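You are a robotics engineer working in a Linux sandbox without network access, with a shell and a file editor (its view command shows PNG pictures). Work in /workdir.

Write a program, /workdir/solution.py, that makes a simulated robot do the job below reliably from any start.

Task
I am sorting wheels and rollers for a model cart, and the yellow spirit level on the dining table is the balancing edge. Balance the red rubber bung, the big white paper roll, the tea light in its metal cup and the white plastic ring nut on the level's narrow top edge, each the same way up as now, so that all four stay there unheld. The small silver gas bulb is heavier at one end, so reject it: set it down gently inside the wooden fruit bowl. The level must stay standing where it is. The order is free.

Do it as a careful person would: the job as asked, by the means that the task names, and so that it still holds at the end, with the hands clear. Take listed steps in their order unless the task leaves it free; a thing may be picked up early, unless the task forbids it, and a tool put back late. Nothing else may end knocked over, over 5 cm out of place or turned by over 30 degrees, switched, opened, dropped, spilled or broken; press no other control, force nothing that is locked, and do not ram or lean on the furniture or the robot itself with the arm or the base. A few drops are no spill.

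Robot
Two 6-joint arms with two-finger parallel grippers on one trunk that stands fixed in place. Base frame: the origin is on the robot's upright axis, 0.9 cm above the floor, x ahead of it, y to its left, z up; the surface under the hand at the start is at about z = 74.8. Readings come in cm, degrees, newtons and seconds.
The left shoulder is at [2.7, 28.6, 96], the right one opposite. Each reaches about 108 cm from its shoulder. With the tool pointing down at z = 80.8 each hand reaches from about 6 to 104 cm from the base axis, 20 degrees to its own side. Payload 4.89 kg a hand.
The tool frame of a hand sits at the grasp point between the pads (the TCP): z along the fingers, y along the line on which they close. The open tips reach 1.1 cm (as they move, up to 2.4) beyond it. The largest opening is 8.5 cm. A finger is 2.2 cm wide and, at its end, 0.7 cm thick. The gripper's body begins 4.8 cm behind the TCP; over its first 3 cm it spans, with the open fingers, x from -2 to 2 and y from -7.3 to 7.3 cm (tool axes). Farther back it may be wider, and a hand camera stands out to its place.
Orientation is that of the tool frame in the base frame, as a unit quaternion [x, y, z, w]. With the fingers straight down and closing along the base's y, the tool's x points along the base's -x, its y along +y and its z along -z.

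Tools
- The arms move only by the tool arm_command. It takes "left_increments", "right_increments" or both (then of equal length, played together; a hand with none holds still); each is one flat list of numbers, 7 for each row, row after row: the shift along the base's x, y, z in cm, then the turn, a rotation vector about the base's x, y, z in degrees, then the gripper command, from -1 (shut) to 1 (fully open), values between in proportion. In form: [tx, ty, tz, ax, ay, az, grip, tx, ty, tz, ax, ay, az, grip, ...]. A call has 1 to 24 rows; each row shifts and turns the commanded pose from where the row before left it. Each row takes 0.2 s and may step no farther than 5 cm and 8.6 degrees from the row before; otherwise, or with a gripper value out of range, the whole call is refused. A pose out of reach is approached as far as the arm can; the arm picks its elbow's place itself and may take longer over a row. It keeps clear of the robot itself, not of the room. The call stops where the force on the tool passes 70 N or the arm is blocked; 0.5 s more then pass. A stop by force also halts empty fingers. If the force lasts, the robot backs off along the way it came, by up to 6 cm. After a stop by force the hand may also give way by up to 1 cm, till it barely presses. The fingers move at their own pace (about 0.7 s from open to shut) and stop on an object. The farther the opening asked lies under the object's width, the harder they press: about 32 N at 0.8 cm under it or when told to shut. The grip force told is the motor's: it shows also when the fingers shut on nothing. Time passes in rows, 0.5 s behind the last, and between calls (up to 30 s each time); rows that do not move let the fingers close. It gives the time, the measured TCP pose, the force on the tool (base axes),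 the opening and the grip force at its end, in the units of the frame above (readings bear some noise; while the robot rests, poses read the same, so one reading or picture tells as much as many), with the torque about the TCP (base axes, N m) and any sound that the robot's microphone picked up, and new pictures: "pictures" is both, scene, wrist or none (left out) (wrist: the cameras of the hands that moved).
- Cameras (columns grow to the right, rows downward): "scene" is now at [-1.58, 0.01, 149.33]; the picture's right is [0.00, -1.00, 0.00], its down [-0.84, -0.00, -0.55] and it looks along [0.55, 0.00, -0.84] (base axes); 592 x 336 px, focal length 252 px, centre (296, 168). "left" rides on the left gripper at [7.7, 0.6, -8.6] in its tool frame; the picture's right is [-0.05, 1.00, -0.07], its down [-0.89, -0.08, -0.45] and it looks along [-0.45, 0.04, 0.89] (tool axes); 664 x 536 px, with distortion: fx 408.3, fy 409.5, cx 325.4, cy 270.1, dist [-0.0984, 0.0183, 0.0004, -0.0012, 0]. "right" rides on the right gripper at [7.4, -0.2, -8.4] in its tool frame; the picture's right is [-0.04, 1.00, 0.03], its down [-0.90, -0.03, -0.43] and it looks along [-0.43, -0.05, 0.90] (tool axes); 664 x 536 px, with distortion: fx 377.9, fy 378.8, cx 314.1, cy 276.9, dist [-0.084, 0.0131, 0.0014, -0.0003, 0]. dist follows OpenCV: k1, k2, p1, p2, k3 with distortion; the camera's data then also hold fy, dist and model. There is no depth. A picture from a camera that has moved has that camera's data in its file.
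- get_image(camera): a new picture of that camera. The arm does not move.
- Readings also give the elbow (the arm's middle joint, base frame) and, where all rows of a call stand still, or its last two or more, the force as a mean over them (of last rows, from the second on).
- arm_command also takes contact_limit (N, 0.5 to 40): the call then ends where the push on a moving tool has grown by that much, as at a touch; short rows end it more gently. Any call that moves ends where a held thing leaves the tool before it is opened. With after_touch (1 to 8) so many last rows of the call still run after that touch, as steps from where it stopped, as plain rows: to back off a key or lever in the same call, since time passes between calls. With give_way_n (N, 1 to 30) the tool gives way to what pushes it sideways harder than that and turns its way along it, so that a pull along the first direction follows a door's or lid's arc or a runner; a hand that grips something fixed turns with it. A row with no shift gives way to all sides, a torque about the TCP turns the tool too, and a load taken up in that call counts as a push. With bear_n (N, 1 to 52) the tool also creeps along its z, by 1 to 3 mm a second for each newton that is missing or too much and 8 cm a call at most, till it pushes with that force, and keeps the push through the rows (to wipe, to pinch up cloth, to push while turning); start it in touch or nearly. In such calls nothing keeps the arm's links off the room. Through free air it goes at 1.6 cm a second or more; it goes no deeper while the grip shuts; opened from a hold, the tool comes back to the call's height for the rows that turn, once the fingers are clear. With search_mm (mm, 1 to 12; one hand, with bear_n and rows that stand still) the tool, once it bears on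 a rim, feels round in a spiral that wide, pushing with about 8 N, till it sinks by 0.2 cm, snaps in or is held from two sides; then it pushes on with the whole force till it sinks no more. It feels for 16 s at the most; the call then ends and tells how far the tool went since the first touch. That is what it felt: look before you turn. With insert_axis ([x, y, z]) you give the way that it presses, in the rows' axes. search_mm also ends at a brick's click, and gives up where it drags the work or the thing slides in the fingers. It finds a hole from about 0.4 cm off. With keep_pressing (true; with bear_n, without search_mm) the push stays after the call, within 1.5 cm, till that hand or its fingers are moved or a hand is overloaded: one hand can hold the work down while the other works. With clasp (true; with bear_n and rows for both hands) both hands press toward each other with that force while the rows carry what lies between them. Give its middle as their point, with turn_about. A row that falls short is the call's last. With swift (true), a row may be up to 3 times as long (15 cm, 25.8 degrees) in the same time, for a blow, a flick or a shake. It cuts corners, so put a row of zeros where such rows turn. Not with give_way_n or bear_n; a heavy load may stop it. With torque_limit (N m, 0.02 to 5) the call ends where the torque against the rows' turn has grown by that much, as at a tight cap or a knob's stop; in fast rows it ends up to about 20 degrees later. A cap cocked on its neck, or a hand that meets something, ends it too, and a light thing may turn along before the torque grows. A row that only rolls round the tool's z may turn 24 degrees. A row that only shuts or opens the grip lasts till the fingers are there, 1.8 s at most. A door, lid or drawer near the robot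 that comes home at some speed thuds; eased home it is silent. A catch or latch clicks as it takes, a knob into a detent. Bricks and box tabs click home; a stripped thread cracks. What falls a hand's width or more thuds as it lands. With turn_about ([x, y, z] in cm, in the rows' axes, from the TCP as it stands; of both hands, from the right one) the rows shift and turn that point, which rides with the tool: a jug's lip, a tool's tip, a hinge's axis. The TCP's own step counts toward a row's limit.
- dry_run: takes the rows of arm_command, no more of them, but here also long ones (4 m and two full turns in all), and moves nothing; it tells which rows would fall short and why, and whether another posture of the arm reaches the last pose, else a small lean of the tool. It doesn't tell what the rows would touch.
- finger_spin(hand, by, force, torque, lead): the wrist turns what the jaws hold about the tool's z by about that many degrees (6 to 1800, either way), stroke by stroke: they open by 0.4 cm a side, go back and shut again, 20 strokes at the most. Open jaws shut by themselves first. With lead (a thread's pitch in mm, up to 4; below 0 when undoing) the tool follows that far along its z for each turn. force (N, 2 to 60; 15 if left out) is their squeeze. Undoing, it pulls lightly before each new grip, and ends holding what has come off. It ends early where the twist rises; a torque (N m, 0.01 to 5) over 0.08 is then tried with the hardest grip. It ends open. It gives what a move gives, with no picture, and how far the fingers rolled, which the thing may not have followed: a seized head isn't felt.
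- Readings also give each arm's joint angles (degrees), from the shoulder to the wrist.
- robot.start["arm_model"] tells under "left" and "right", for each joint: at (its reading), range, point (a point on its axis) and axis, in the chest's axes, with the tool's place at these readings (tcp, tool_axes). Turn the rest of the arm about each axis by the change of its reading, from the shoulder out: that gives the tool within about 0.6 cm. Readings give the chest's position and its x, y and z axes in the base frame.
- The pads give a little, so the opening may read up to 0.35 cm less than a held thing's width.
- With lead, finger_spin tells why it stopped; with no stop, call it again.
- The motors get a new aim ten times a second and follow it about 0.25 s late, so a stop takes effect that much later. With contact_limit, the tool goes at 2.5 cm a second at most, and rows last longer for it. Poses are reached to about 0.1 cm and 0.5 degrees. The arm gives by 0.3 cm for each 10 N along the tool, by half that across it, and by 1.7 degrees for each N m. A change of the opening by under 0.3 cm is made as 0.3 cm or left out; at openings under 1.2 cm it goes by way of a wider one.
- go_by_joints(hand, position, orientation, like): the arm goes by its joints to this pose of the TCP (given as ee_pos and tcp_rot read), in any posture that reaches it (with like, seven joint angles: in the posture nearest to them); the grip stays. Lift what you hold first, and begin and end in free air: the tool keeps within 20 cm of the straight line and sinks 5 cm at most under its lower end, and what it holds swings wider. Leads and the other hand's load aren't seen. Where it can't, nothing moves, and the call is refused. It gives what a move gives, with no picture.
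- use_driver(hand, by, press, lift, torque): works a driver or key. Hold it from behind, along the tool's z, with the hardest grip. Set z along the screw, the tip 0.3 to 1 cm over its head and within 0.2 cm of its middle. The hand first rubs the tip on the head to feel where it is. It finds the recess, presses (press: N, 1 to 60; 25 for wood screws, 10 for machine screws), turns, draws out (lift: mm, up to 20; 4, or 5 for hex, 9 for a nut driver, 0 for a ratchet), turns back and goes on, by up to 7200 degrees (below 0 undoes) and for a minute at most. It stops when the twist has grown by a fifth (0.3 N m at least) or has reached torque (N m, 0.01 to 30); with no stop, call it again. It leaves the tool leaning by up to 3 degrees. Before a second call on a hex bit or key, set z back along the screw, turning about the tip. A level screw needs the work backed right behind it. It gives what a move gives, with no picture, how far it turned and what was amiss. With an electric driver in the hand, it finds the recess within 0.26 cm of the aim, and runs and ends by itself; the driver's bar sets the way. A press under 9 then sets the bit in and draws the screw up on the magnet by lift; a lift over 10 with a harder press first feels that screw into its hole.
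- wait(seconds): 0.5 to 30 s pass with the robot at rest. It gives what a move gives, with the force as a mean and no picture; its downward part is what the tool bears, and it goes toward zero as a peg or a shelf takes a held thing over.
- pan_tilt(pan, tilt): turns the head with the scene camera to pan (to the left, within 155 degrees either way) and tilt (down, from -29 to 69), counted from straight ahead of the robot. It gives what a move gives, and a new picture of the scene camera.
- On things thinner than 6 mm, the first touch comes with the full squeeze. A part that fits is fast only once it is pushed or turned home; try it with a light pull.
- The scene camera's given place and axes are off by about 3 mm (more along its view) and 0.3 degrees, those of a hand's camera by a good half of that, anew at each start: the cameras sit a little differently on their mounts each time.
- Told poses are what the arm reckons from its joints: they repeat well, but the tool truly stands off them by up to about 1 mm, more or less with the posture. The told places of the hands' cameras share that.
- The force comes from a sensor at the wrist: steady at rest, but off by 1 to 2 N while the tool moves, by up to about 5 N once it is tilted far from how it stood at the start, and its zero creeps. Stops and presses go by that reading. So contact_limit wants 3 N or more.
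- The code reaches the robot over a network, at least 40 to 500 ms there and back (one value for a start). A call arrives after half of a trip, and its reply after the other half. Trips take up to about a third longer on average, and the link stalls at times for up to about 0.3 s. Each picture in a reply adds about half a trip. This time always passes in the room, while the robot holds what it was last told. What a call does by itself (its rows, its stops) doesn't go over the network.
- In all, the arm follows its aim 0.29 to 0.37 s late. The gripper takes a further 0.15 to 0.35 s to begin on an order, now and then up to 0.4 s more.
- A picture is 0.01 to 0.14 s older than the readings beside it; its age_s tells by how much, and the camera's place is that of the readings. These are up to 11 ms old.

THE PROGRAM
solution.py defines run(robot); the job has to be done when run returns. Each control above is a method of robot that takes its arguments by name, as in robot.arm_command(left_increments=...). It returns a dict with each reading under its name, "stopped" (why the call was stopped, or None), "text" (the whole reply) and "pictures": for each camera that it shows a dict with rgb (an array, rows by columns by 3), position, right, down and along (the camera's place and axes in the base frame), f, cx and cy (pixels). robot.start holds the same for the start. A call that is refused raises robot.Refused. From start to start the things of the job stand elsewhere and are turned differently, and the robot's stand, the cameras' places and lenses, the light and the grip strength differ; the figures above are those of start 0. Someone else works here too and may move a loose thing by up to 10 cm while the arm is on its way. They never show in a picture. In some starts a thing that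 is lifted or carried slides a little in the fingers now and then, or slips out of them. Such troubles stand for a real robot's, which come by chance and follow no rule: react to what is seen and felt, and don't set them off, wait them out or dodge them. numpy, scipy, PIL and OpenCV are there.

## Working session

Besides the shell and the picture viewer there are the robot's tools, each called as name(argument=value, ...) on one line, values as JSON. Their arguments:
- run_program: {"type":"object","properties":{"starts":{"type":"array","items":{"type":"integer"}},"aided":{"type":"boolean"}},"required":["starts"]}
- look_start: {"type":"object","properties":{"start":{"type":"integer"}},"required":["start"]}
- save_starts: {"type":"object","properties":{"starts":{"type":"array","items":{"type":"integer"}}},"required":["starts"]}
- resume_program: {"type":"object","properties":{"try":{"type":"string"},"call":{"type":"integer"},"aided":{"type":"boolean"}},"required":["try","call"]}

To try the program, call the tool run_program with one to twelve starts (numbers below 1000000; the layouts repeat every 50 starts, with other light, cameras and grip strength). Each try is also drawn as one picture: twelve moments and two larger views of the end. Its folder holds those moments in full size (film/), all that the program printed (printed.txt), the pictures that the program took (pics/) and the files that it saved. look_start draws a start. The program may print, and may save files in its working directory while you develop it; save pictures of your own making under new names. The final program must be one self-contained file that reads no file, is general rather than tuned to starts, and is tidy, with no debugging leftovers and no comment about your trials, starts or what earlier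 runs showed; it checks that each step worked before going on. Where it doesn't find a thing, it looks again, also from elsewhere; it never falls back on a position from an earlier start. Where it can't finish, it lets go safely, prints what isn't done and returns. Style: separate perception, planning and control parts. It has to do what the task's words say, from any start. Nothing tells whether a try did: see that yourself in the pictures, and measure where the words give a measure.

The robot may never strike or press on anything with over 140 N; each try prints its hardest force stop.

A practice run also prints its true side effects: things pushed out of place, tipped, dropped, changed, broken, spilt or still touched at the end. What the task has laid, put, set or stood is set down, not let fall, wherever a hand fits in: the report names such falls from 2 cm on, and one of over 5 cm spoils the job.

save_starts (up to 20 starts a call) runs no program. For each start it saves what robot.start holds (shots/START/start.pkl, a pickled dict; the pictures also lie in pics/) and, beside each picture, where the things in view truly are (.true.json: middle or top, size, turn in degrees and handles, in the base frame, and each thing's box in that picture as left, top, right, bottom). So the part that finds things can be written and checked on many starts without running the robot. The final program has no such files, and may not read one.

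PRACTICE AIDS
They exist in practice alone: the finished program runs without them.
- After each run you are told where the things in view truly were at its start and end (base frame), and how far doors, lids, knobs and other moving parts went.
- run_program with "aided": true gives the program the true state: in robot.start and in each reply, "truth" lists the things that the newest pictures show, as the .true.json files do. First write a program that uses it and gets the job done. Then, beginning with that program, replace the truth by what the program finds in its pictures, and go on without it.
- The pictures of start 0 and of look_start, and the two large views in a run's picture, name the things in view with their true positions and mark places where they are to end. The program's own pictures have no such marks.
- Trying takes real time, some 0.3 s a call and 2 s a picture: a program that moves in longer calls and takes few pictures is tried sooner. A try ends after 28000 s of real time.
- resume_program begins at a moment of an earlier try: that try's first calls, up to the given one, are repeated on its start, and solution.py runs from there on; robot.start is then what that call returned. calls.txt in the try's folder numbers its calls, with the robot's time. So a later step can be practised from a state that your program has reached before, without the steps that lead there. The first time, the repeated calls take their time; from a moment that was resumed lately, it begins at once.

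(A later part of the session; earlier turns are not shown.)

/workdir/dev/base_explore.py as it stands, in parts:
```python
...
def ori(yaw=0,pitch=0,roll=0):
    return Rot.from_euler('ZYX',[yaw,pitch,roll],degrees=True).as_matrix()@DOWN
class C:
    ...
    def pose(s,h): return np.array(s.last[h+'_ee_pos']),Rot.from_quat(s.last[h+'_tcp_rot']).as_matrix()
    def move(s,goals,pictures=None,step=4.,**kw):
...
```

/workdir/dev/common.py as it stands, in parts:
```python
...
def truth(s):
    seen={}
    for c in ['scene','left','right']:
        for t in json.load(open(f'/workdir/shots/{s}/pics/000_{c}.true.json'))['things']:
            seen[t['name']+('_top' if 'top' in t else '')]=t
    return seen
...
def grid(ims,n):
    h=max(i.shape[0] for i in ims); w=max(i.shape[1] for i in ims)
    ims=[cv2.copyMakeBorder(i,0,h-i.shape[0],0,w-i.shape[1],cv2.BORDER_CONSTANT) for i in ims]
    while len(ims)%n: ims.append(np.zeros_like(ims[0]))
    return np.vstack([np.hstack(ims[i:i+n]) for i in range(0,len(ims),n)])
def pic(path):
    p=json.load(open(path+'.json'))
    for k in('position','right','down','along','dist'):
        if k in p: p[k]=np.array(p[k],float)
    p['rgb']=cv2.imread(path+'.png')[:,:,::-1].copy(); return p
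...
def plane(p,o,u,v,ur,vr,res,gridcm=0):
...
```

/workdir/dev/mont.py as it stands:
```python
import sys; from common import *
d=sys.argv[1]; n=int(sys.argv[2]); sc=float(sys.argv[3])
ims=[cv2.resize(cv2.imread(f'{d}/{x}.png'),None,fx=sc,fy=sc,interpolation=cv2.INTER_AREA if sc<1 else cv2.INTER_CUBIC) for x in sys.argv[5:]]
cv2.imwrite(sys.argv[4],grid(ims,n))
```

View /tmp/a.png

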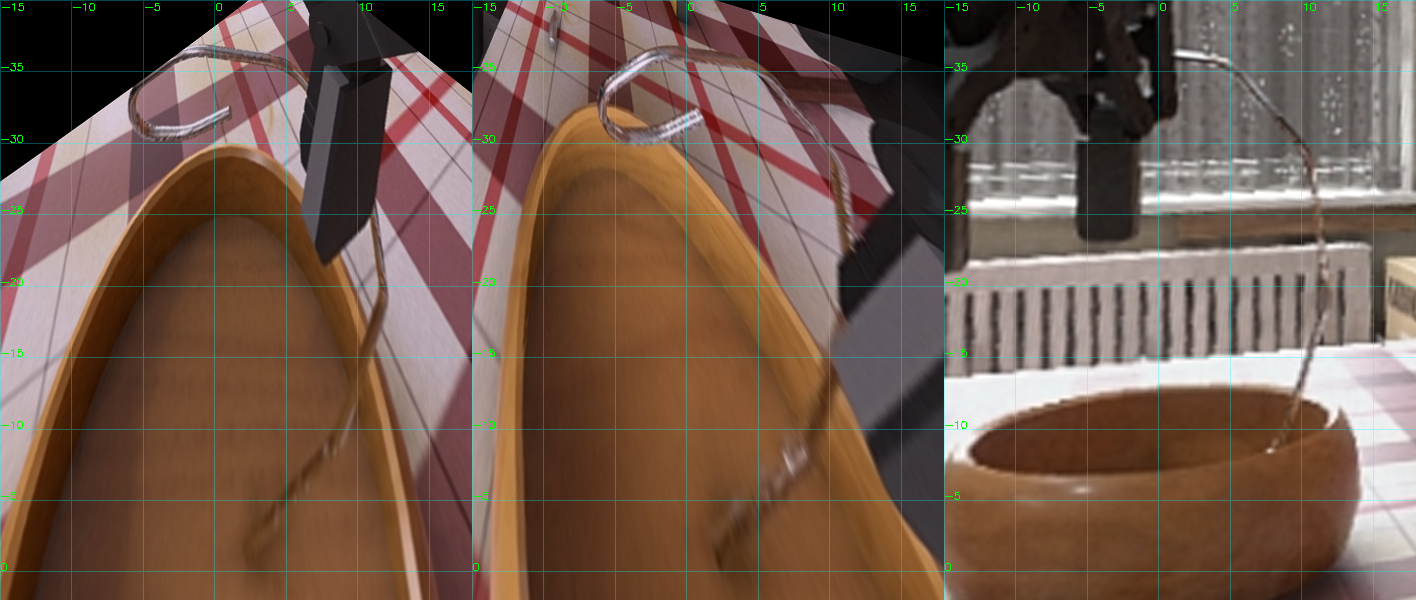

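View /tmp/b.png

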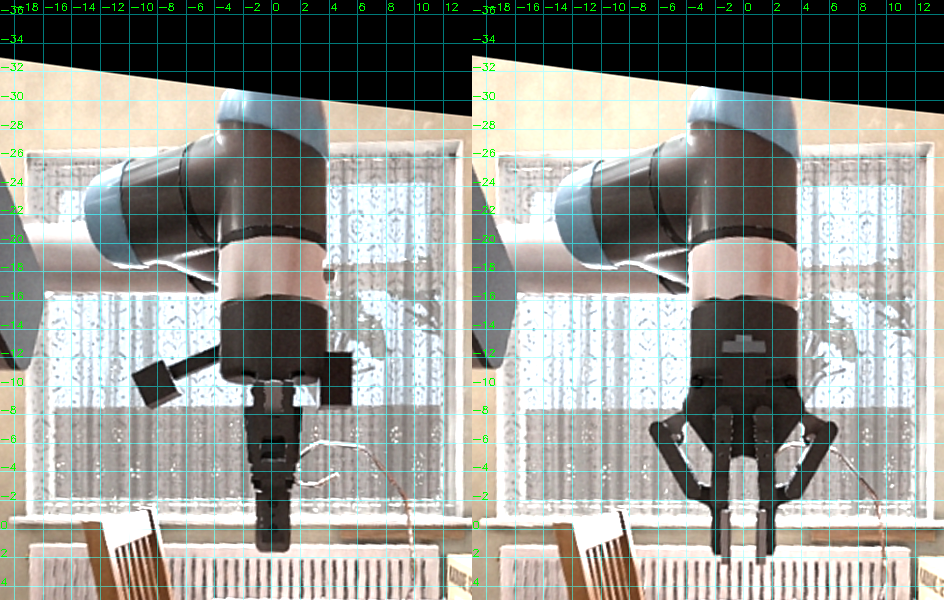

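View /tmp/c.png

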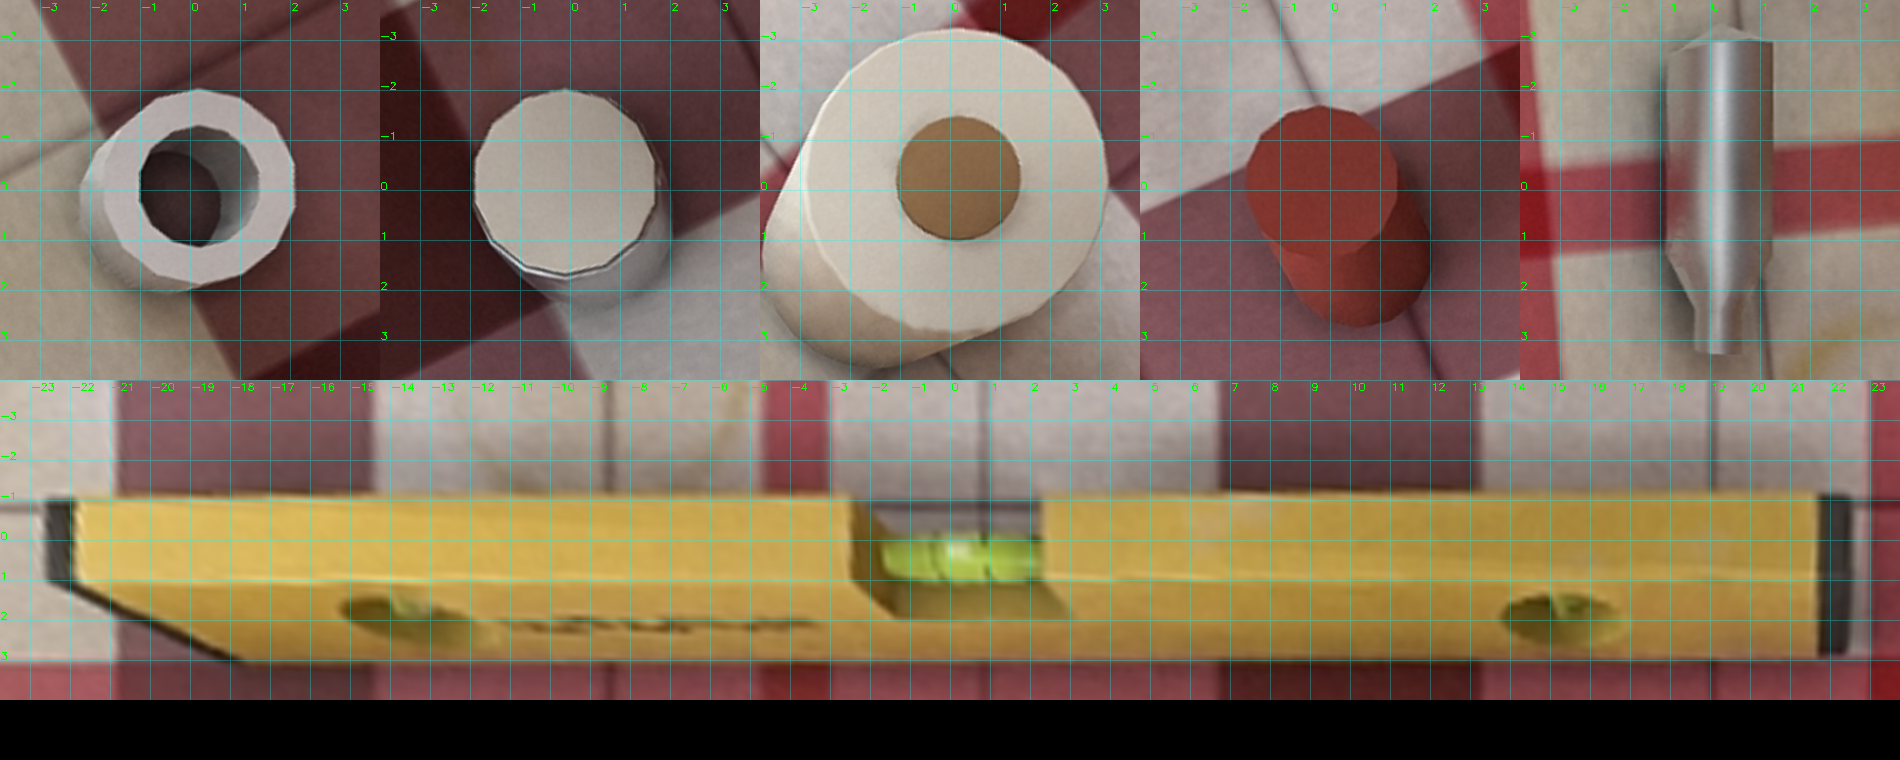

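```bash
cd /workdir; cat dev/base_explore.py > solution.py; cat >> solution.py <<'E'
def run(robot):
    c=C(robot)
    log=[]
    def keep(r): log.append({k:v for k,v in r.items() if k!='pictures'})
    keep(robot.start)
    c.move({h:(np.r_[c.pose(h)[0][:2],120],ori()) for h in('left','right')})
    keep(c.move({'left':([35,45,122],ori()),'right':([35,-45,122],ori())}))
    keep(robot.pan_tilt(pan=0,tilt=52))
    keep(robot.pan_tilt(pan=60,tilt=52))
    for l,r in [((45,45),(45,-8)),((66,45),(66,-8)),((66,15),(66,-38)),((45,15),(45,-38))]:
        keep(c.move({'left':([*l,120],ori(0,15)),'right':([*r,120],ori(0,15))},'wrist'))
    pickle.dump(log,open('log.pkl','wb'))
E
sed -i 's/^            p0,R0=s.pose(h); print(h.*$/            pass/' solution.py
```

```text
(no output)
```

run_program(starts=[0,2,3,5,8,9,11,12,16,17,18,19], aided=true)

```text
start 0: the program ran to its end; ended at 21 s after 8 calls; force stops 0; side effects: none; picture: runs/004_start0/film.png
truly, at the start (base frame, cm): rubber bung middle [47.0, 12.3, 76.2], turned 60.0 degrees; spirit level middle [75.6, -17.9, 77.4], turned -95.0 degrees; new tag roll middle [58.2, -7.9, 77.0], turned -50.0 degrees; tea light middle [70.8, -4.8, 75.5], turned 79.0 degrees; tap back nut middle [55.7, -59.4, 75.4], turned 172.0 degrees; gas bulb middle [67.7, 9.3, 75.7], turned -175.0 degrees; fruit bowl top [77.8, 35.5, 76.0], turned -78.0 degrees; fruit bowl middle [77.8, 35.5, 93.1], turned -78.0 degrees; comb middle [94.2, -3.2, 75.1], turned 14.0 degrees
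truly, at the end (base frame, cm): rubber bung middle [47.0, 12.3, 76.2], turned 60.0 degrees; spirit level middle [75.6, -17.9, 77.4], turned -95.0 degrees; new tag roll middle [58.2, -7.9, 77.0], turned -50.0 degrees; tea light middle [70.8, -4.8, 75.5], turned 79.0 degrees; tap back nut middle [55.7, -59.4, 75.4], turned 172.0 degrees; gas bulb middle [67.7, 9.3, 75.7], turned -175.0 degrees; fruit bowl top [77.8, 35.5, 76.0], turned -78.0 degrees

start 2: the program ran to its end; ended at 23 s after 8 calls; force stops 0; side effects: none; picture: runs/004_start2/film.png
truly, at the start (base frame, cm): rubber bung middle [36.5, -0.2, 76.9], turned -177.0 degrees; spirit level middle [67.0, -14.9, 78.1], turned -97.0 degrees; new tag roll middle [56.1, -34.4, 77.8], turned 133.0 degrees; tea light middle [41.5, -16.2, 76.3], turned 33.0 degrees; tap back nut middle [64.8, -43.2, 76.1], turned -11.0 degrees; gas bulb middle [39.7, 23.6, 76.4], turned -178.0 degrees; fruit bowl top [71.6, 33.5, 76.7], turned -59.0 degrees; fruit bowl middle [71.6, 33.5, 93.9], turned -59.0 degrees; comb middle [84.1, 9.9, 75.8], turned -59.0 degrees; lip balm middle [88.1, -38.4, 77.0], turned -48.0 degrees; memory stick middle [91.5, -42.3, 76.0], turned 17.0 degrees
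truly, at the end (base frame, cm): rubber bung middle [36.5, -0.2, 76.9], turned -177.0 degrees; spirit level middle [67.0, -14.9, 78.1], turned -97.0 degrees; new tag roll middle [56.1, -34.4, 77.8], turned 133.0 degrees; tea light middle [41.5, -16.2, 76.3], turned 33.0 degrees; tap back nut middle [64.8, -43.2, 76.1], turned -11.0 degrees; gas bulb middle [39.7, 23.6, 76.4], turned -178.0 degrees; fruit bowl top [71.6, 33.5, 76.7], turned -59.0 degrees

start 3: the program ran to its end; ended at 21 s after 8 calls; force stops 0; side effects: none; picture: runs/004_start3/film.png
truly, at the start (base frame, cm): rubber bung middle [46.9, 13.0, 76.4], turned -74.0 degrees; spirit level middle [69.3, -13.5, 77.6], turned -93.0 degrees; new tag roll middle [59.2, 13.0, 77.3], turned 136.0 degrees; tea light middle [63.0, -32.6, 75.8], turned 129.0 degrees; tap back nut middle [58.8, -50.3, 75.6], turned -62.0 degrees; gas bulb middle [67.3, 15.9, 75.9], turned -6.0 degrees; fruit bowl top [71.1, 41.2, 76.2], turned -61.0 degrees; fruit bowl middle [71.1, 41.2, 93.4], turned -61.0 degrees; lip balm middle [97.1, -32.7, 76.5], turned -83.0 degrees; comb middle [88.1, 15.1, 75.3], turned -52.0 degrees
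truly, at the end (base frame, cm): rubber bung middle [46.9, 13.0, 76.4], turned -74.0 degrees; spirit level middle [69.3, -13.5, 77.6], turned -93.0 degrees; new tag roll middle [59.2, 13.0, 77.3], turned 136.0 degrees; tea light middle [63.0, -32.6, 75.8], turned 129.0 degrees; tap back nut middle [58.8, -50.3, 75.6], turned -62.0 degrees; gas bulb middle [67.3, 15.9, 75.9], turned -6.0 degrees; fruit bowl top [71.1, 41.2, 76.2], turned -61.0 degrees

start 5: the program ran to its end; ended at 17 s after 8 calls; force stops 0; side effects: none; picture: runs/004_start5/film.png
truly, at the start (base frame, cm): rubber bung middle [73.1, 10.2, 77.1], turned 131.0 degrees; spirit level middle [70.8, -21.0, 78.3], turned -96.0 degrees; new tag roll middle [59.9, -2.6, 78.0], turned 86.0 degrees; tea light middle [49.2, -41.6, 76.5], turned 45.0 degrees; tap back nut middle [37.7, -39.6, 76.3], turned 124.0 degrees; gas bulb middle [65.9, 9.7, 76.6], turned 167.0 degrees; fruit bowl top [77.5, 31.3, 76.9], turned -44.0 degrees; fruit bowl middle [77.5, 31.3, 94.1], turned -44.0 degrees
truly, at the end (base frame, cm): rubber bung middle [73.1, 10.2, 77.1], turned 131.0 degrees; spirit level middle [70.8, -21.0, 78.3], turned -96.0 degrees; new tag roll middle [59.9, -2.6, 78.0], turned 86.0 degrees; tea light middle [49.2, -41.6, 76.5], turned 45.0 degrees; tap back nut middle [37.7, -39.6, 76.3], turned 124.0 degrees; gas bulb middle [65.9, 9.7, 76.6], turned 167.0 degrees; fruit bowl top [77.5, 31.3, 76.9], turned -44.0 degrees

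start 8: the program ran to its end; ended at 21 s after 8 calls; force stops 0; side effects: none; picture: runs/004_start8/film.png
truly, at the start (base frame, cm): rubber bung middle [67.8, -12.2, 76.7], turned -86.0 degrees; spirit level middle [77.1, -10.1, 77.9], turned -86.0 degrees; new tag roll middle [47.0, -4.1, 77.6], turned -71.0 degrees; tea light middle [72.4, -37.5, 76.1], turned -86.0 degrees; tap back nut middle [66.9, -32.5, 75.9], turned -137.0 degrees; gas bulb middle [56.1, -0.6, 76.2], turned -23.0 degrees; fruit bowl top [55.4, 40.7, 76.5], turned 139.0 degrees; fruit bowl middle [55.4, 40.7, 93.7], turned 139.0 degrees; lip balm middle [97.7, -33.8, 76.8], turned -132.0 degrees; comb middle [89.3, 17.7, 75.6], turned -21.0 degrees
truly, at the end (base frame, cm): rubber bung middle [67.8, -12.2, 76.7], turned -86.0 degrees; spirit level middle [77.1, -10.1, 77.9], turned -86.0 degrees; new tag roll middle [47.0, -4.1, 77.6], turned -71.0 degrees; tea light middle [72.4, -37.5, 76.1], turned -86.0 degrees; tap back nut middle [66.9, -32.5, 75.9], turned -137.0 degrees; gas bulb middle [56.1, -0.6, 76.2], turned -23.0 degrees; fruit bowl top [55.4, 40.7, 76.5], turned 139.0 degrees

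start 9: the program ran to its end; ended at 21 s after 8 calls; force stops 0; side effects: none; picture: runs/004_start9/film.png
truly, at the start (base frame, cm): rubber bung middle [35.4, -0.9, 77.2], turned 140.0 degrees; spirit level middle [64.5, -18.5, 78.4], turned -93.0 degrees; new tag roll middle [46.3, 0.5, 78.1], turned -99.0 degrees; tea light middle [53.0, -17.0, 76.6], turned -80.0 degrees; tap back nut middle [71.9, -41.7, 76.4], turned 2.0 degrees; gas bulb middle [40.2, 31.3, 76.7], turned -151.0 degrees; fruit bowl top [68.7, 34.1, 77.0], turned -72.0 degrees; fruit bowl middle [68.7, 34.1, 94.1], turned -72.0 degrees; comb middle [79.7, 3.9, 76.1], turned -80.0 degrees; lip balm middle [89.9, -38.6, 77.3], turned -76.0 degrees
truly, at the end (base frame, cm): rubber bung middle [35.4, -0.9, 77.2], turned 140.0 degrees; spirit level middle [64.5, -18.5, 78.4], turned -93.0 degrees; new tag roll middle [46.3, 0.5, 78.1], turned -99.0 degrees; tea light middle [53.0, -17.0, 76.6], turned -80.0 degrees; tap back nut middle [71.9, -41.7, 76.4], turned 2.0 degrees; gas bulb middle [40.2, 31.3, 76.7], turned -151.0 degrees; fruit bowl top [68.7, 34.1, 77.0], turned -72.0 degrees

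start 11: the program ran to its end; ended at 17 s after 8 calls; force stops 0; side effects: none; picture: runs/004_start11/film.png
truly, at the start (base frame, cm): rubber bung middle [37.7, -2.5, 77.4], turned -73.0 degrees; spirit level middle [68.1, -10.6, 78.6], turned -72.0 degrees; new tag roll middle [51.1, -2.6, 78.3], turned -92.0 degrees; tea light middle [55.3, -11.2, 76.8], turned 146.0 degrees; tap back nut middle [78.7, -35.8, 76.6], turned -91.0 degrees; gas bulb middle [52.0, 14.4, 76.9], turned 92.0 degrees; fruit bowl top [55.7, 36.1, 77.2], turned 81.0 degrees; fruit bowl middle [55.7, 36.1, 94.4], turned 81.0 degrees; lip balm middle [94.5, -27.4, 77.5], turned -62.0 degrees
truly, at the end (base frame, cm): rubber bung middle [37.7, -2.5, 77.4], turned -73.0 degrees; spirit level middle [68.1, -10.6, 78.6], turned -72.0 degrees; new tag roll middle [51.1, -2.6, 78.3], turned -92.0 degrees; tea light middle [55.3, -11.2, 76.8], turned 146.0 degrees; tap back nut middle [78.7, -35.8, 76.6], turned -91.0 degrees; gas bulb middle [52.0, 14.4, 76.9], turned 92.0 degrees; fruit bowl top [55.7, 36.1, 77.2], turned 81.0 degrees

start 12: the program ran to its end; ended at 21 s after 8 calls; force stops 0; side effects: none; picture: runs/004_start12/film.png
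truly, at the start (base frame, cm): rubber bung middle [70.8, 0.3, 77.7], turned -151.0 degrees; spirit level middle [77.6, -1.3, 78.9], turned -85.0 degrees; new tag roll middle [53.5, -12.7, 78.6], turned 150.0 degrees; tea light middle [57.2, 8.5, 77.1], turned 162.0 degrees; tap back nut middle [44.8, -22.7, 76.9], turned 126.0 degrees; gas bulb middle [44.0, 44.0, 77.2], turned 14.0 degrees; fruit bowl top [72.5, 51.0, 77.5], turned -54.0 degrees; fruit bowl middle [72.5, 51.0, 94.6], turned -54.0 degrees
truly, at the end (base frame, cm): rubber bung middle [70.8, 0.3, 77.7], turned -151.0 degrees; spirit level middle [77.6, -1.3, 78.9], turned -85.0 degrees; new tag roll middle [53.5, -12.7, 78.6], turned 150.0 degrees; tea light middle [57.2, 8.5, 77.1], turned 162.0 degrees; tap back nut middle [44.8, -22.7, 76.9], turned 126.0 degrees; gas bulb middle [44.0, 44.0, 77.2], turned 14.0 degrees; fruit bowl top [72.5, 51.0, 77.5], turned -54.0 degrees

start 16: the program ran to its end; ended at 21 s after 8 calls; force stops 0; side effects: none; picture: runs/004_start16/film.png
truly, at the start (base frame, cm): rubber bung middle [71.2, -13.6, 77.3], turned 11.0 degrees; spirit level middle [76.5, -14.3, 78.5], turned -94.0 degrees; new tag roll middle [55.4, 12.2, 78.1], turned 126.0 degrees; tea light middle [67.9, 0.5, 76.6], turned -97.0 degrees; tap back nut middle [65.0, -18.6, 76.5], turned -139.0 degrees; gas bulb middle [51.0, 26.5, 76.8], turned 131.0 degrees; fruit bowl top [79.4, 35.6, 77.1], turned -63.0 degrees; fruit bowl middle [79.4, 35.6, 94.2], turned -63.0 degrees; comb middle [86.9, 7.7, 76.2], turned -42.0 degrees
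truly, at the end (base frame, cm): rubber bung middle [71.2, -13.6, 77.3], turned 11.0 degrees; spirit level middle [76.5, -14.3, 78.5], turned -94.0 degrees; new tag roll middle [55.4, 12.2, 78.1], turned 126.0 degrees; tea light middle [67.9, 0.5, 76.6], turned -97.0 degrees; tap back nut middle [65.0, -18.6, 76.5], turned -139.0 degrees; gas bulb middle [51.0, 26.5, 76.8], turned 131.0 degrees; fruit bowl top [79.4, 35.6, 77.1], turned -63.0 degrees

start 17: the program ran to its end; ended at 19 s after 8 calls; force stops 0; side effects: none; picture: runs/004_start17/film.png
truly, at the start (base frame, cm): rubber bung middle [38.2, 18.4, 76.5], turned -61.0 degrees; spirit level middle [65.2, -9.5, 77.7], turned -102.0 degrees; new tag roll middle [32.7, -3.5, 77.3], turned -10.0 degrees; tea light middle [30.6, -14.6, 75.8], turned 79.0 degrees; tap back nut middle [45.8, -21.4, 75.7], turned -10.0 degrees; gas bulb middle [35.1, 27.5, 76.0], turned -17.0 degrees; fruit bowl top [56.1, 45.2, 76.3], turned -100.0 degrees; lip balm middle [84.4, -43.5, 76.6], turned -94.0 degrees; fruit bowl middle [56.1, 45.2, 93.4], turned -100.0 degrees; memory stick middle [99.3, -44.5, 75.6], turned 7.0 degrees
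truly, at the end (base frame, cm): rubber bung middle [38.2, 18.4, 76.5], turned -61.0 degrees; spirit level middle [65.2, -9.5, 77.7], turned -102.0 degrees; new tag roll middle [32.7, -3.5, 77.3], turned -10.0 degrees; tea light middle [30.6, -14.6, 75.8], turned 79.0 degrees; tap back nut middle [45.8, -21.4, 75.7], turned -10.0 degrees; gas bulb middle [35.1, 27.5, 76.0], turned -17.0 degrees; fruit bowl top [56.1, 45.2, 76.3], turned -100.0 degrees

start 18: the program ran to its end; ended at 21 s after 8 calls; force stops 0; side effects: none; picture: runs/004_start18/film.png
truly, at the start (base frame, cm): rubber bung middle [45.8, 16.0, 76.3], turned 77.0 degrees; spirit level middle [71.6, -6.6, 77.5], turned -88.0 degrees; new tag roll middle [63.9, -19.0, 77.2], turned 167.0 degrees; tea light middle [36.2, -20.3, 75.7], turned -139.0 degrees; tap back nut middle [44.3, -21.3, 75.5], turned 42.0 degrees; gas bulb middle [39.3, 25.2, 75.8], turned -95.0 degrees; fruit bowl top [53.7, 49.5, 76.1], turned 173.0 degrees; fruit bowl middle [53.7, 49.5, 93.3], turned 173.0 degrees; lip balm middle [93.5, -31.7, 76.4], turned -89.0 degrees; memory stick middle [100.4, -27.2, 75.4], turned -22.0 degrees; comb middle [87.0, 9.8, 75.2], turned -14.0 degrees; notepad middle [103.7, -40.5, 75.3], turned -75.0 degrees; pen middle [106.1, -40.5, 76.3], turned -14.0 degrees
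truly, at the end (base frame, cm): rubber bung middle [45.8, 16.0, 76.3], turned 77.0 degrees; spirit level middle [71.6, -6.6, 77.5], turned -88.0 degrees; new tag roll middle [63.9, -19.0, 77.2], turned 167.0 degrees; tea light middle [36.2, -20.3, 75.7], turned -139.0 degrees; tap back nut middle [44.3, -21.3, 75.5], turned 42.0 degrees; gas bulb middle [39.3, 25.2, 75.8], turned -95.0 degrees; fruit bowl top [53.7, 49.5, 76.1], turned 173.0 degrees

start 19: the program ran to its end; ended at 19 s after 8 calls; force stops 0; side effects: none; picture: runs/004_start19/film.png
truly, at the start (base frame, cm): rubber bung middle [81.4, 22.1, 77.9], turned 162.0 degrees; spirit level middle [71.7, -8.2, 79.1], turned -85.0 degrees; new tag roll middle [53.9, -22.4, 78.7], turned 70.0 degrees; tea light middle [76.8, -1.7, 77.2], turned 102.0 degrees; tap back nut middle [42.4, -21.3, 77.1], turned 172.0 degrees; gas bulb middle [49.2, 15.1, 77.4], turned -36.0 degrees; fruit bowl top [62.7, 44.7, 77.7], turned 87.0 degrees; fruit bowl middle [62.7, 44.7, 94.8], turned 87.0 degrees
truly, at the end (base frame, cm): rubber bung middle [81.4, 22.1, 77.9], turned 162.0 degrees; spirit level middle [71.7, -8.2, 79.1], turned -85.0 degrees; new tag roll middle [53.9, -22.4, 78.7], turned 70.0 degrees; tea light middle [76.8, -1.7, 77.2], turned 102.0 degrees; tap back nut middle [42.4, -21.3, 77.1], turned 172.0 degrees; gas bulb middle [49.2, 15.1, 77.4], turned -36.0 degrees; fruit bowl top [62.7, 44.7, 77.7], turned 87.0 degrees
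```

```bash
cd /workdir/dev; ls ../runs/004_start0/pics | grep png | tr '\n' ' '; cat > chair.py <<'E'
from common import *
ims=[]
for s in [0,2,8,9,12,17,18,19]:
    R=f'/workdir/runs/004_start{s}/pics/'
    for n in('004_scene','005_left'):
        ims.append(plane(pic(R+n),[0,0,100],[0,-1,0],[-1,0,0],(-100,-20),(-60,0),.25,10))
cv2.imwrite('/tmp/a.png',grid(ims,4))
E
python3 chair.py; python3 mont.py /workdir/runs/004_start5/pics 4 0.7 /tmp/b.png 005_left 006_left 007_left 008_left 005_right 006_right 007_right 008_right
```

```text
000_left.png 000_right.png 000_scene.png 003_scene.png 004_scene.png 005_left.png 005_right.png 006_left.png 006_right.png 008_left.png 008_right.png 009_left.png 009_right.png Traceback (most recent call last):
  File "/workdir/dev/chair.py", line 6, in <module>
    ims.append(plane(pic(R+n),[0,0,100],[0,-1,0],[-1,0,0],(-100,-20),(-60,0),.25,10))
                     ~~~^^^^^
  File "/workdir/dev/common.py", line 16, in pic
    p=json.load(open(path+'.json'))
                ~~~~^^^^^^^^^^^^^^
FileNotFoundError: [Errno 2] No such file or directory: '/workdir/runs/004_start9/pics/005_left.json'
[ WARN:0@0.048] global loadsave.cpp:275 findDecoder imread_('/workdir/runs/004_start5/pics/008_left.png'): can't open/read file: check file path/integrity
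Traceback (most recent call last):
  File "/workdir/dev/mont.py", line 3, in <module>
    ims=[cv2.resize(cv2.imread(f'{d}/{x}.png'),None,fx=sc,fy=sc,interpolation=cv2.INTER_AREA if sc<1 else cv2.INTER_CUBIC) for x in sys.argv[5:]]
         ~~~~~~~~~~^^^^^^^^^^^^^^^^^^^^^^^^^^^^^^^^^^^^^^^^^^^^^^^^^^^^^^^^^^^^^^^^^^^^^^^^^^^^^^^^^^^^^^^^^^^^^^^^^^^^^^^
cv2.error: OpenCV(4.12.0) /io/opencv/modules/imgproc/src/resize.cpp:4208: error: (-215:Assertion failed) !ssize.empty() in function 'resize'
```

View /tmp/a.png

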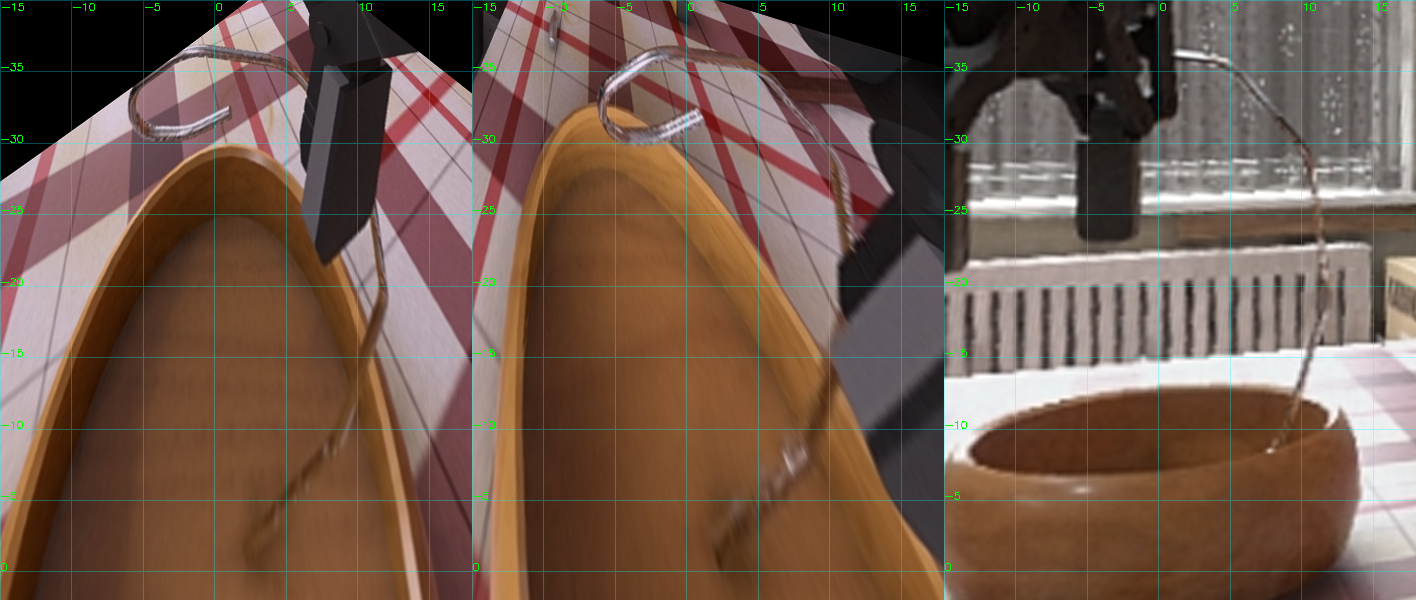

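View /tmp/b.png

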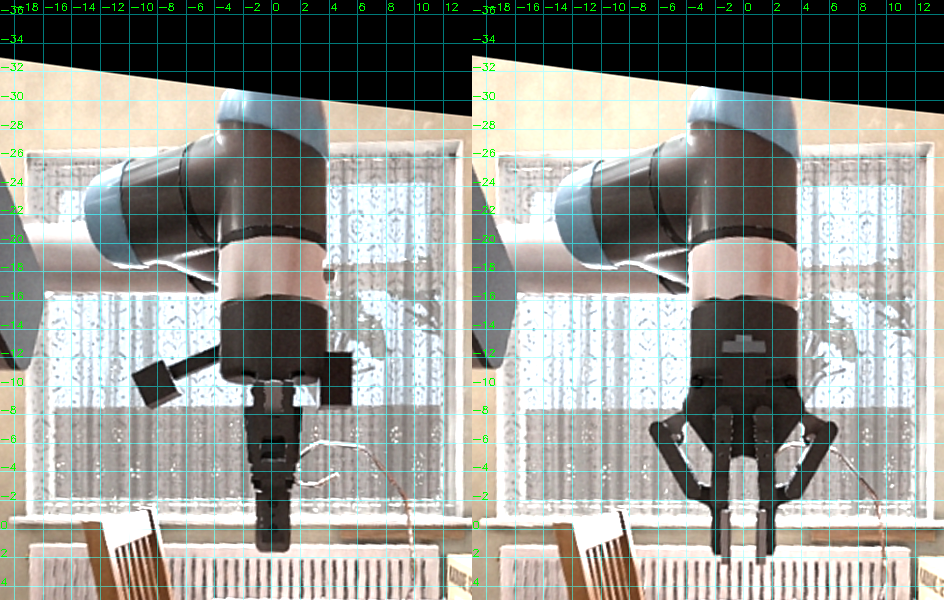

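```bash
cd /workdir/dev; cat >> common.py <<'E'
import glob
def pics(run,cam):
    return [pic(f[:-4]) for f in sorted(glob.glob(f'/workdir/runs/{run}/pics/*_{cam}.png'))]
E
cat > chair.py <<'E'
from common import *
ims=[]
for s in [0,2,8,9,12,17,18,19]:
    for p in(pics(f'004_start{s}','scene')[2],pics(f'004_start{s}','left')[1]):
        ims.append(plane(p,[0,0,100],[0,-1,0],[-1,0,0],(-100,-20),(-60,0),.25,10))
cv2.imwrite('/tmp/a.png',grid(ims,4))
cv2.imwrite('/tmp/b.png',grid([cv2.resize(p['rgb'][:,:,::-1],None,fx=.7,fy=.7,interpolation=cv2.INTER_AREA) for c in('left','right') for p in pics('004_start5',c)[1:]],4))
E
python3 chair.py
```

```text
(no output)
```

View /tmp/a.png

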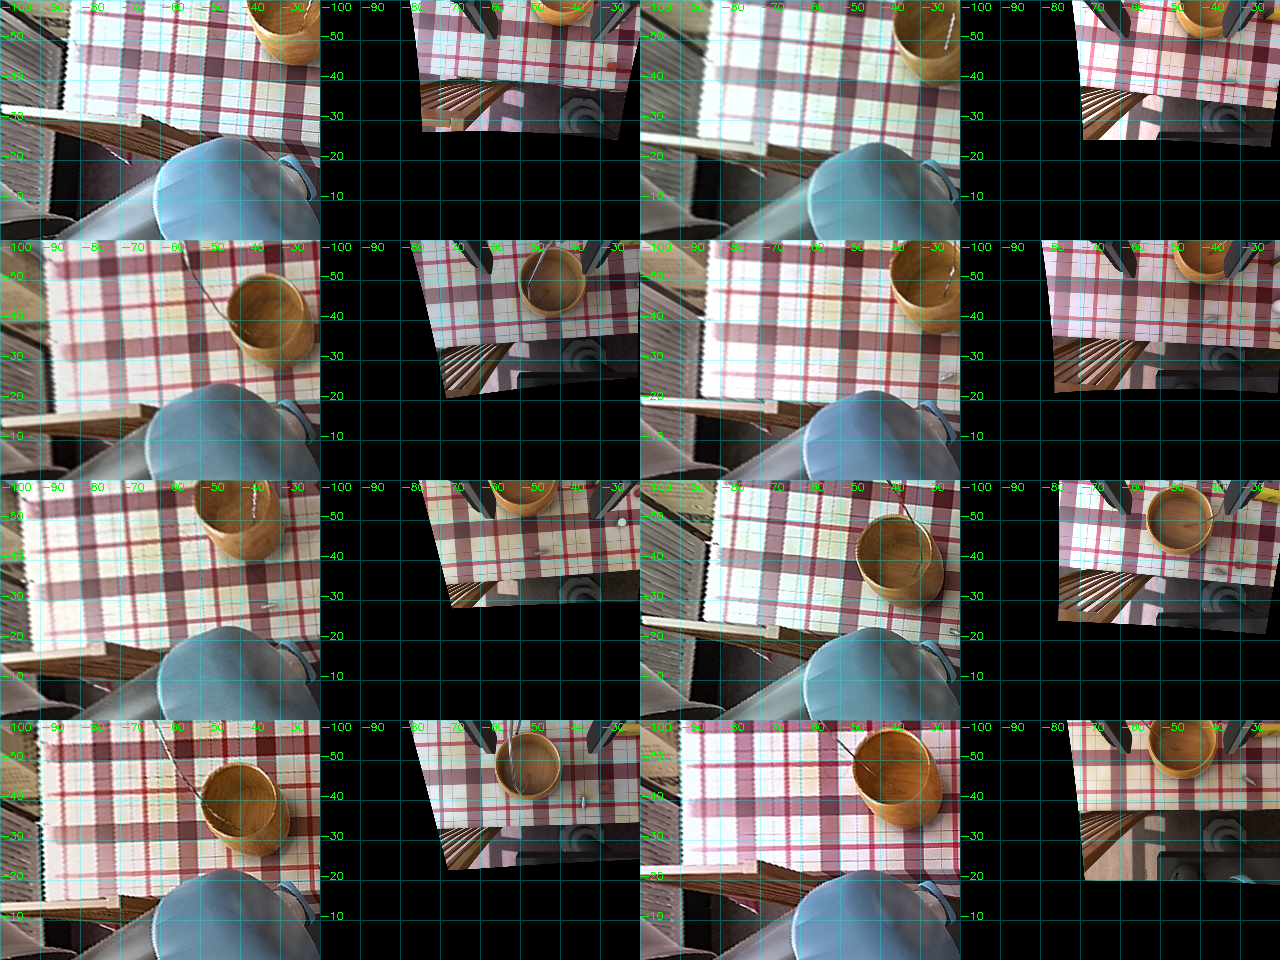

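View /tmp/b.png

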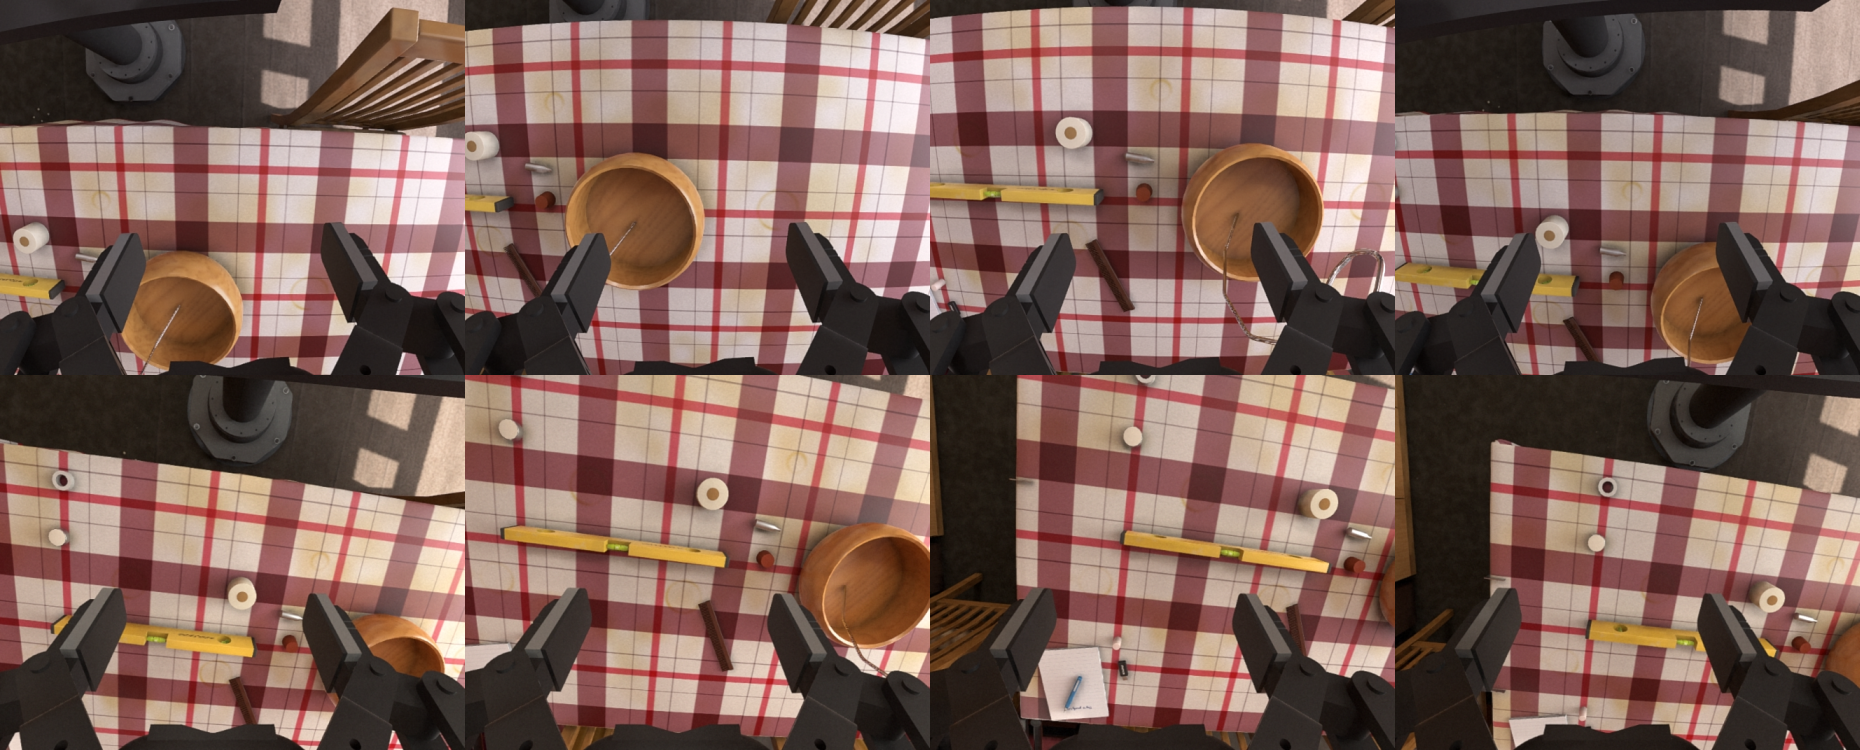

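```bash
cd /workdir/dev; cat > fg.py <<'E'
from common import *
from scipy import ndimage as ni
import time
ims=[]
for s,cam,i in [(5,'right',2),(17,'left',4),(0,'right',1),(12,'left',1)]:
    p=pics(f'004_start{s}',cam)[i]; T=truth(s); z=T['gas bulb']['foot_top_z'][0]; c=T['gas bulb']['centre']
    o=[c[0],c[1]-10,z]
    im=plane(p,o,[0,-1,0],[-1,0,0],(-30,30),(-25,25),.15)
    L=np.log(cv2.GaussianBlur(im.astype(np.float32),(0,0),1)+12)
    gx=cv2.Scharr(L,-1,1,0).sum(2);gy=cv2.Scharr(L,-1,0,1).sum(2);g=gx+1j*gy;m=abs(g)
    a=np.angle(((g/(m+1e-6))**4*np.minimum(m,8)**2).sum())/4
    u=np.cos(a)*np.array([0,-1,0])+np.sin(a)*np.array([-1,0,0]);v=-np.sin(a)*np.array([0,-1,0])+np.cos(a)*np.array([-1,0,0])
    im=plane(p,o,u,v,(-30,30),(-25,25),.15)
    t=time.time()
    L=np.log(cv2.GaussianBlur(im.astype(np.float32),(0,0),1)+12)
    def med(A,ax,n=91):
        B=np.moveaxis(A,ax,-1); P=np.pad(B,((0,0),(0,0),(n//2,n//2)),'reflect')
        return np.moveaxis(ni.median_filter(P.ravel(),n).reshape(P.shape)[...,n//2:-(n//2)],-1,ax)
    R=L-med(L,0);R=R-med(R,1)
    print(np.degrees(a),time.time()-t)
    gx=cv2.Scharr(L,-1,1,0)/32;gy=cv2.Scharr(L,-1,0,1)/32
    J=((gx+1j*gy)**2).sum(2); E=J/(cv2.dilate(abs(J),np.ones((3,3)))+.03**2)
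    hsv=np.dstack([(np.angle(E)%(2*np.pi))/2/np.pi*180,np.full(E.shape,255),abs(E)*255]).astype(np.uint8)
    ims+=[im,np.clip(128+R*200,0,255).astype(np.uint8),cv2.cvtColor(hsv,cv2.COLOR_HSV2BGR),plane(pics(f'004_start{s}','scene')[1],[0,0,100],[0,-1,0],[-1,0,0],(20,120),(-120,-37),.25,10)]
cv2.imwrite('/tmp/a.png',grid(ims,4))
E
python3 fg.py
```

```text
4.058702 0.03834414482116699
4.827325 0.03980112075805664
3.167523 0.03671717643737793
-3.8564591 0.03690457344055176
```

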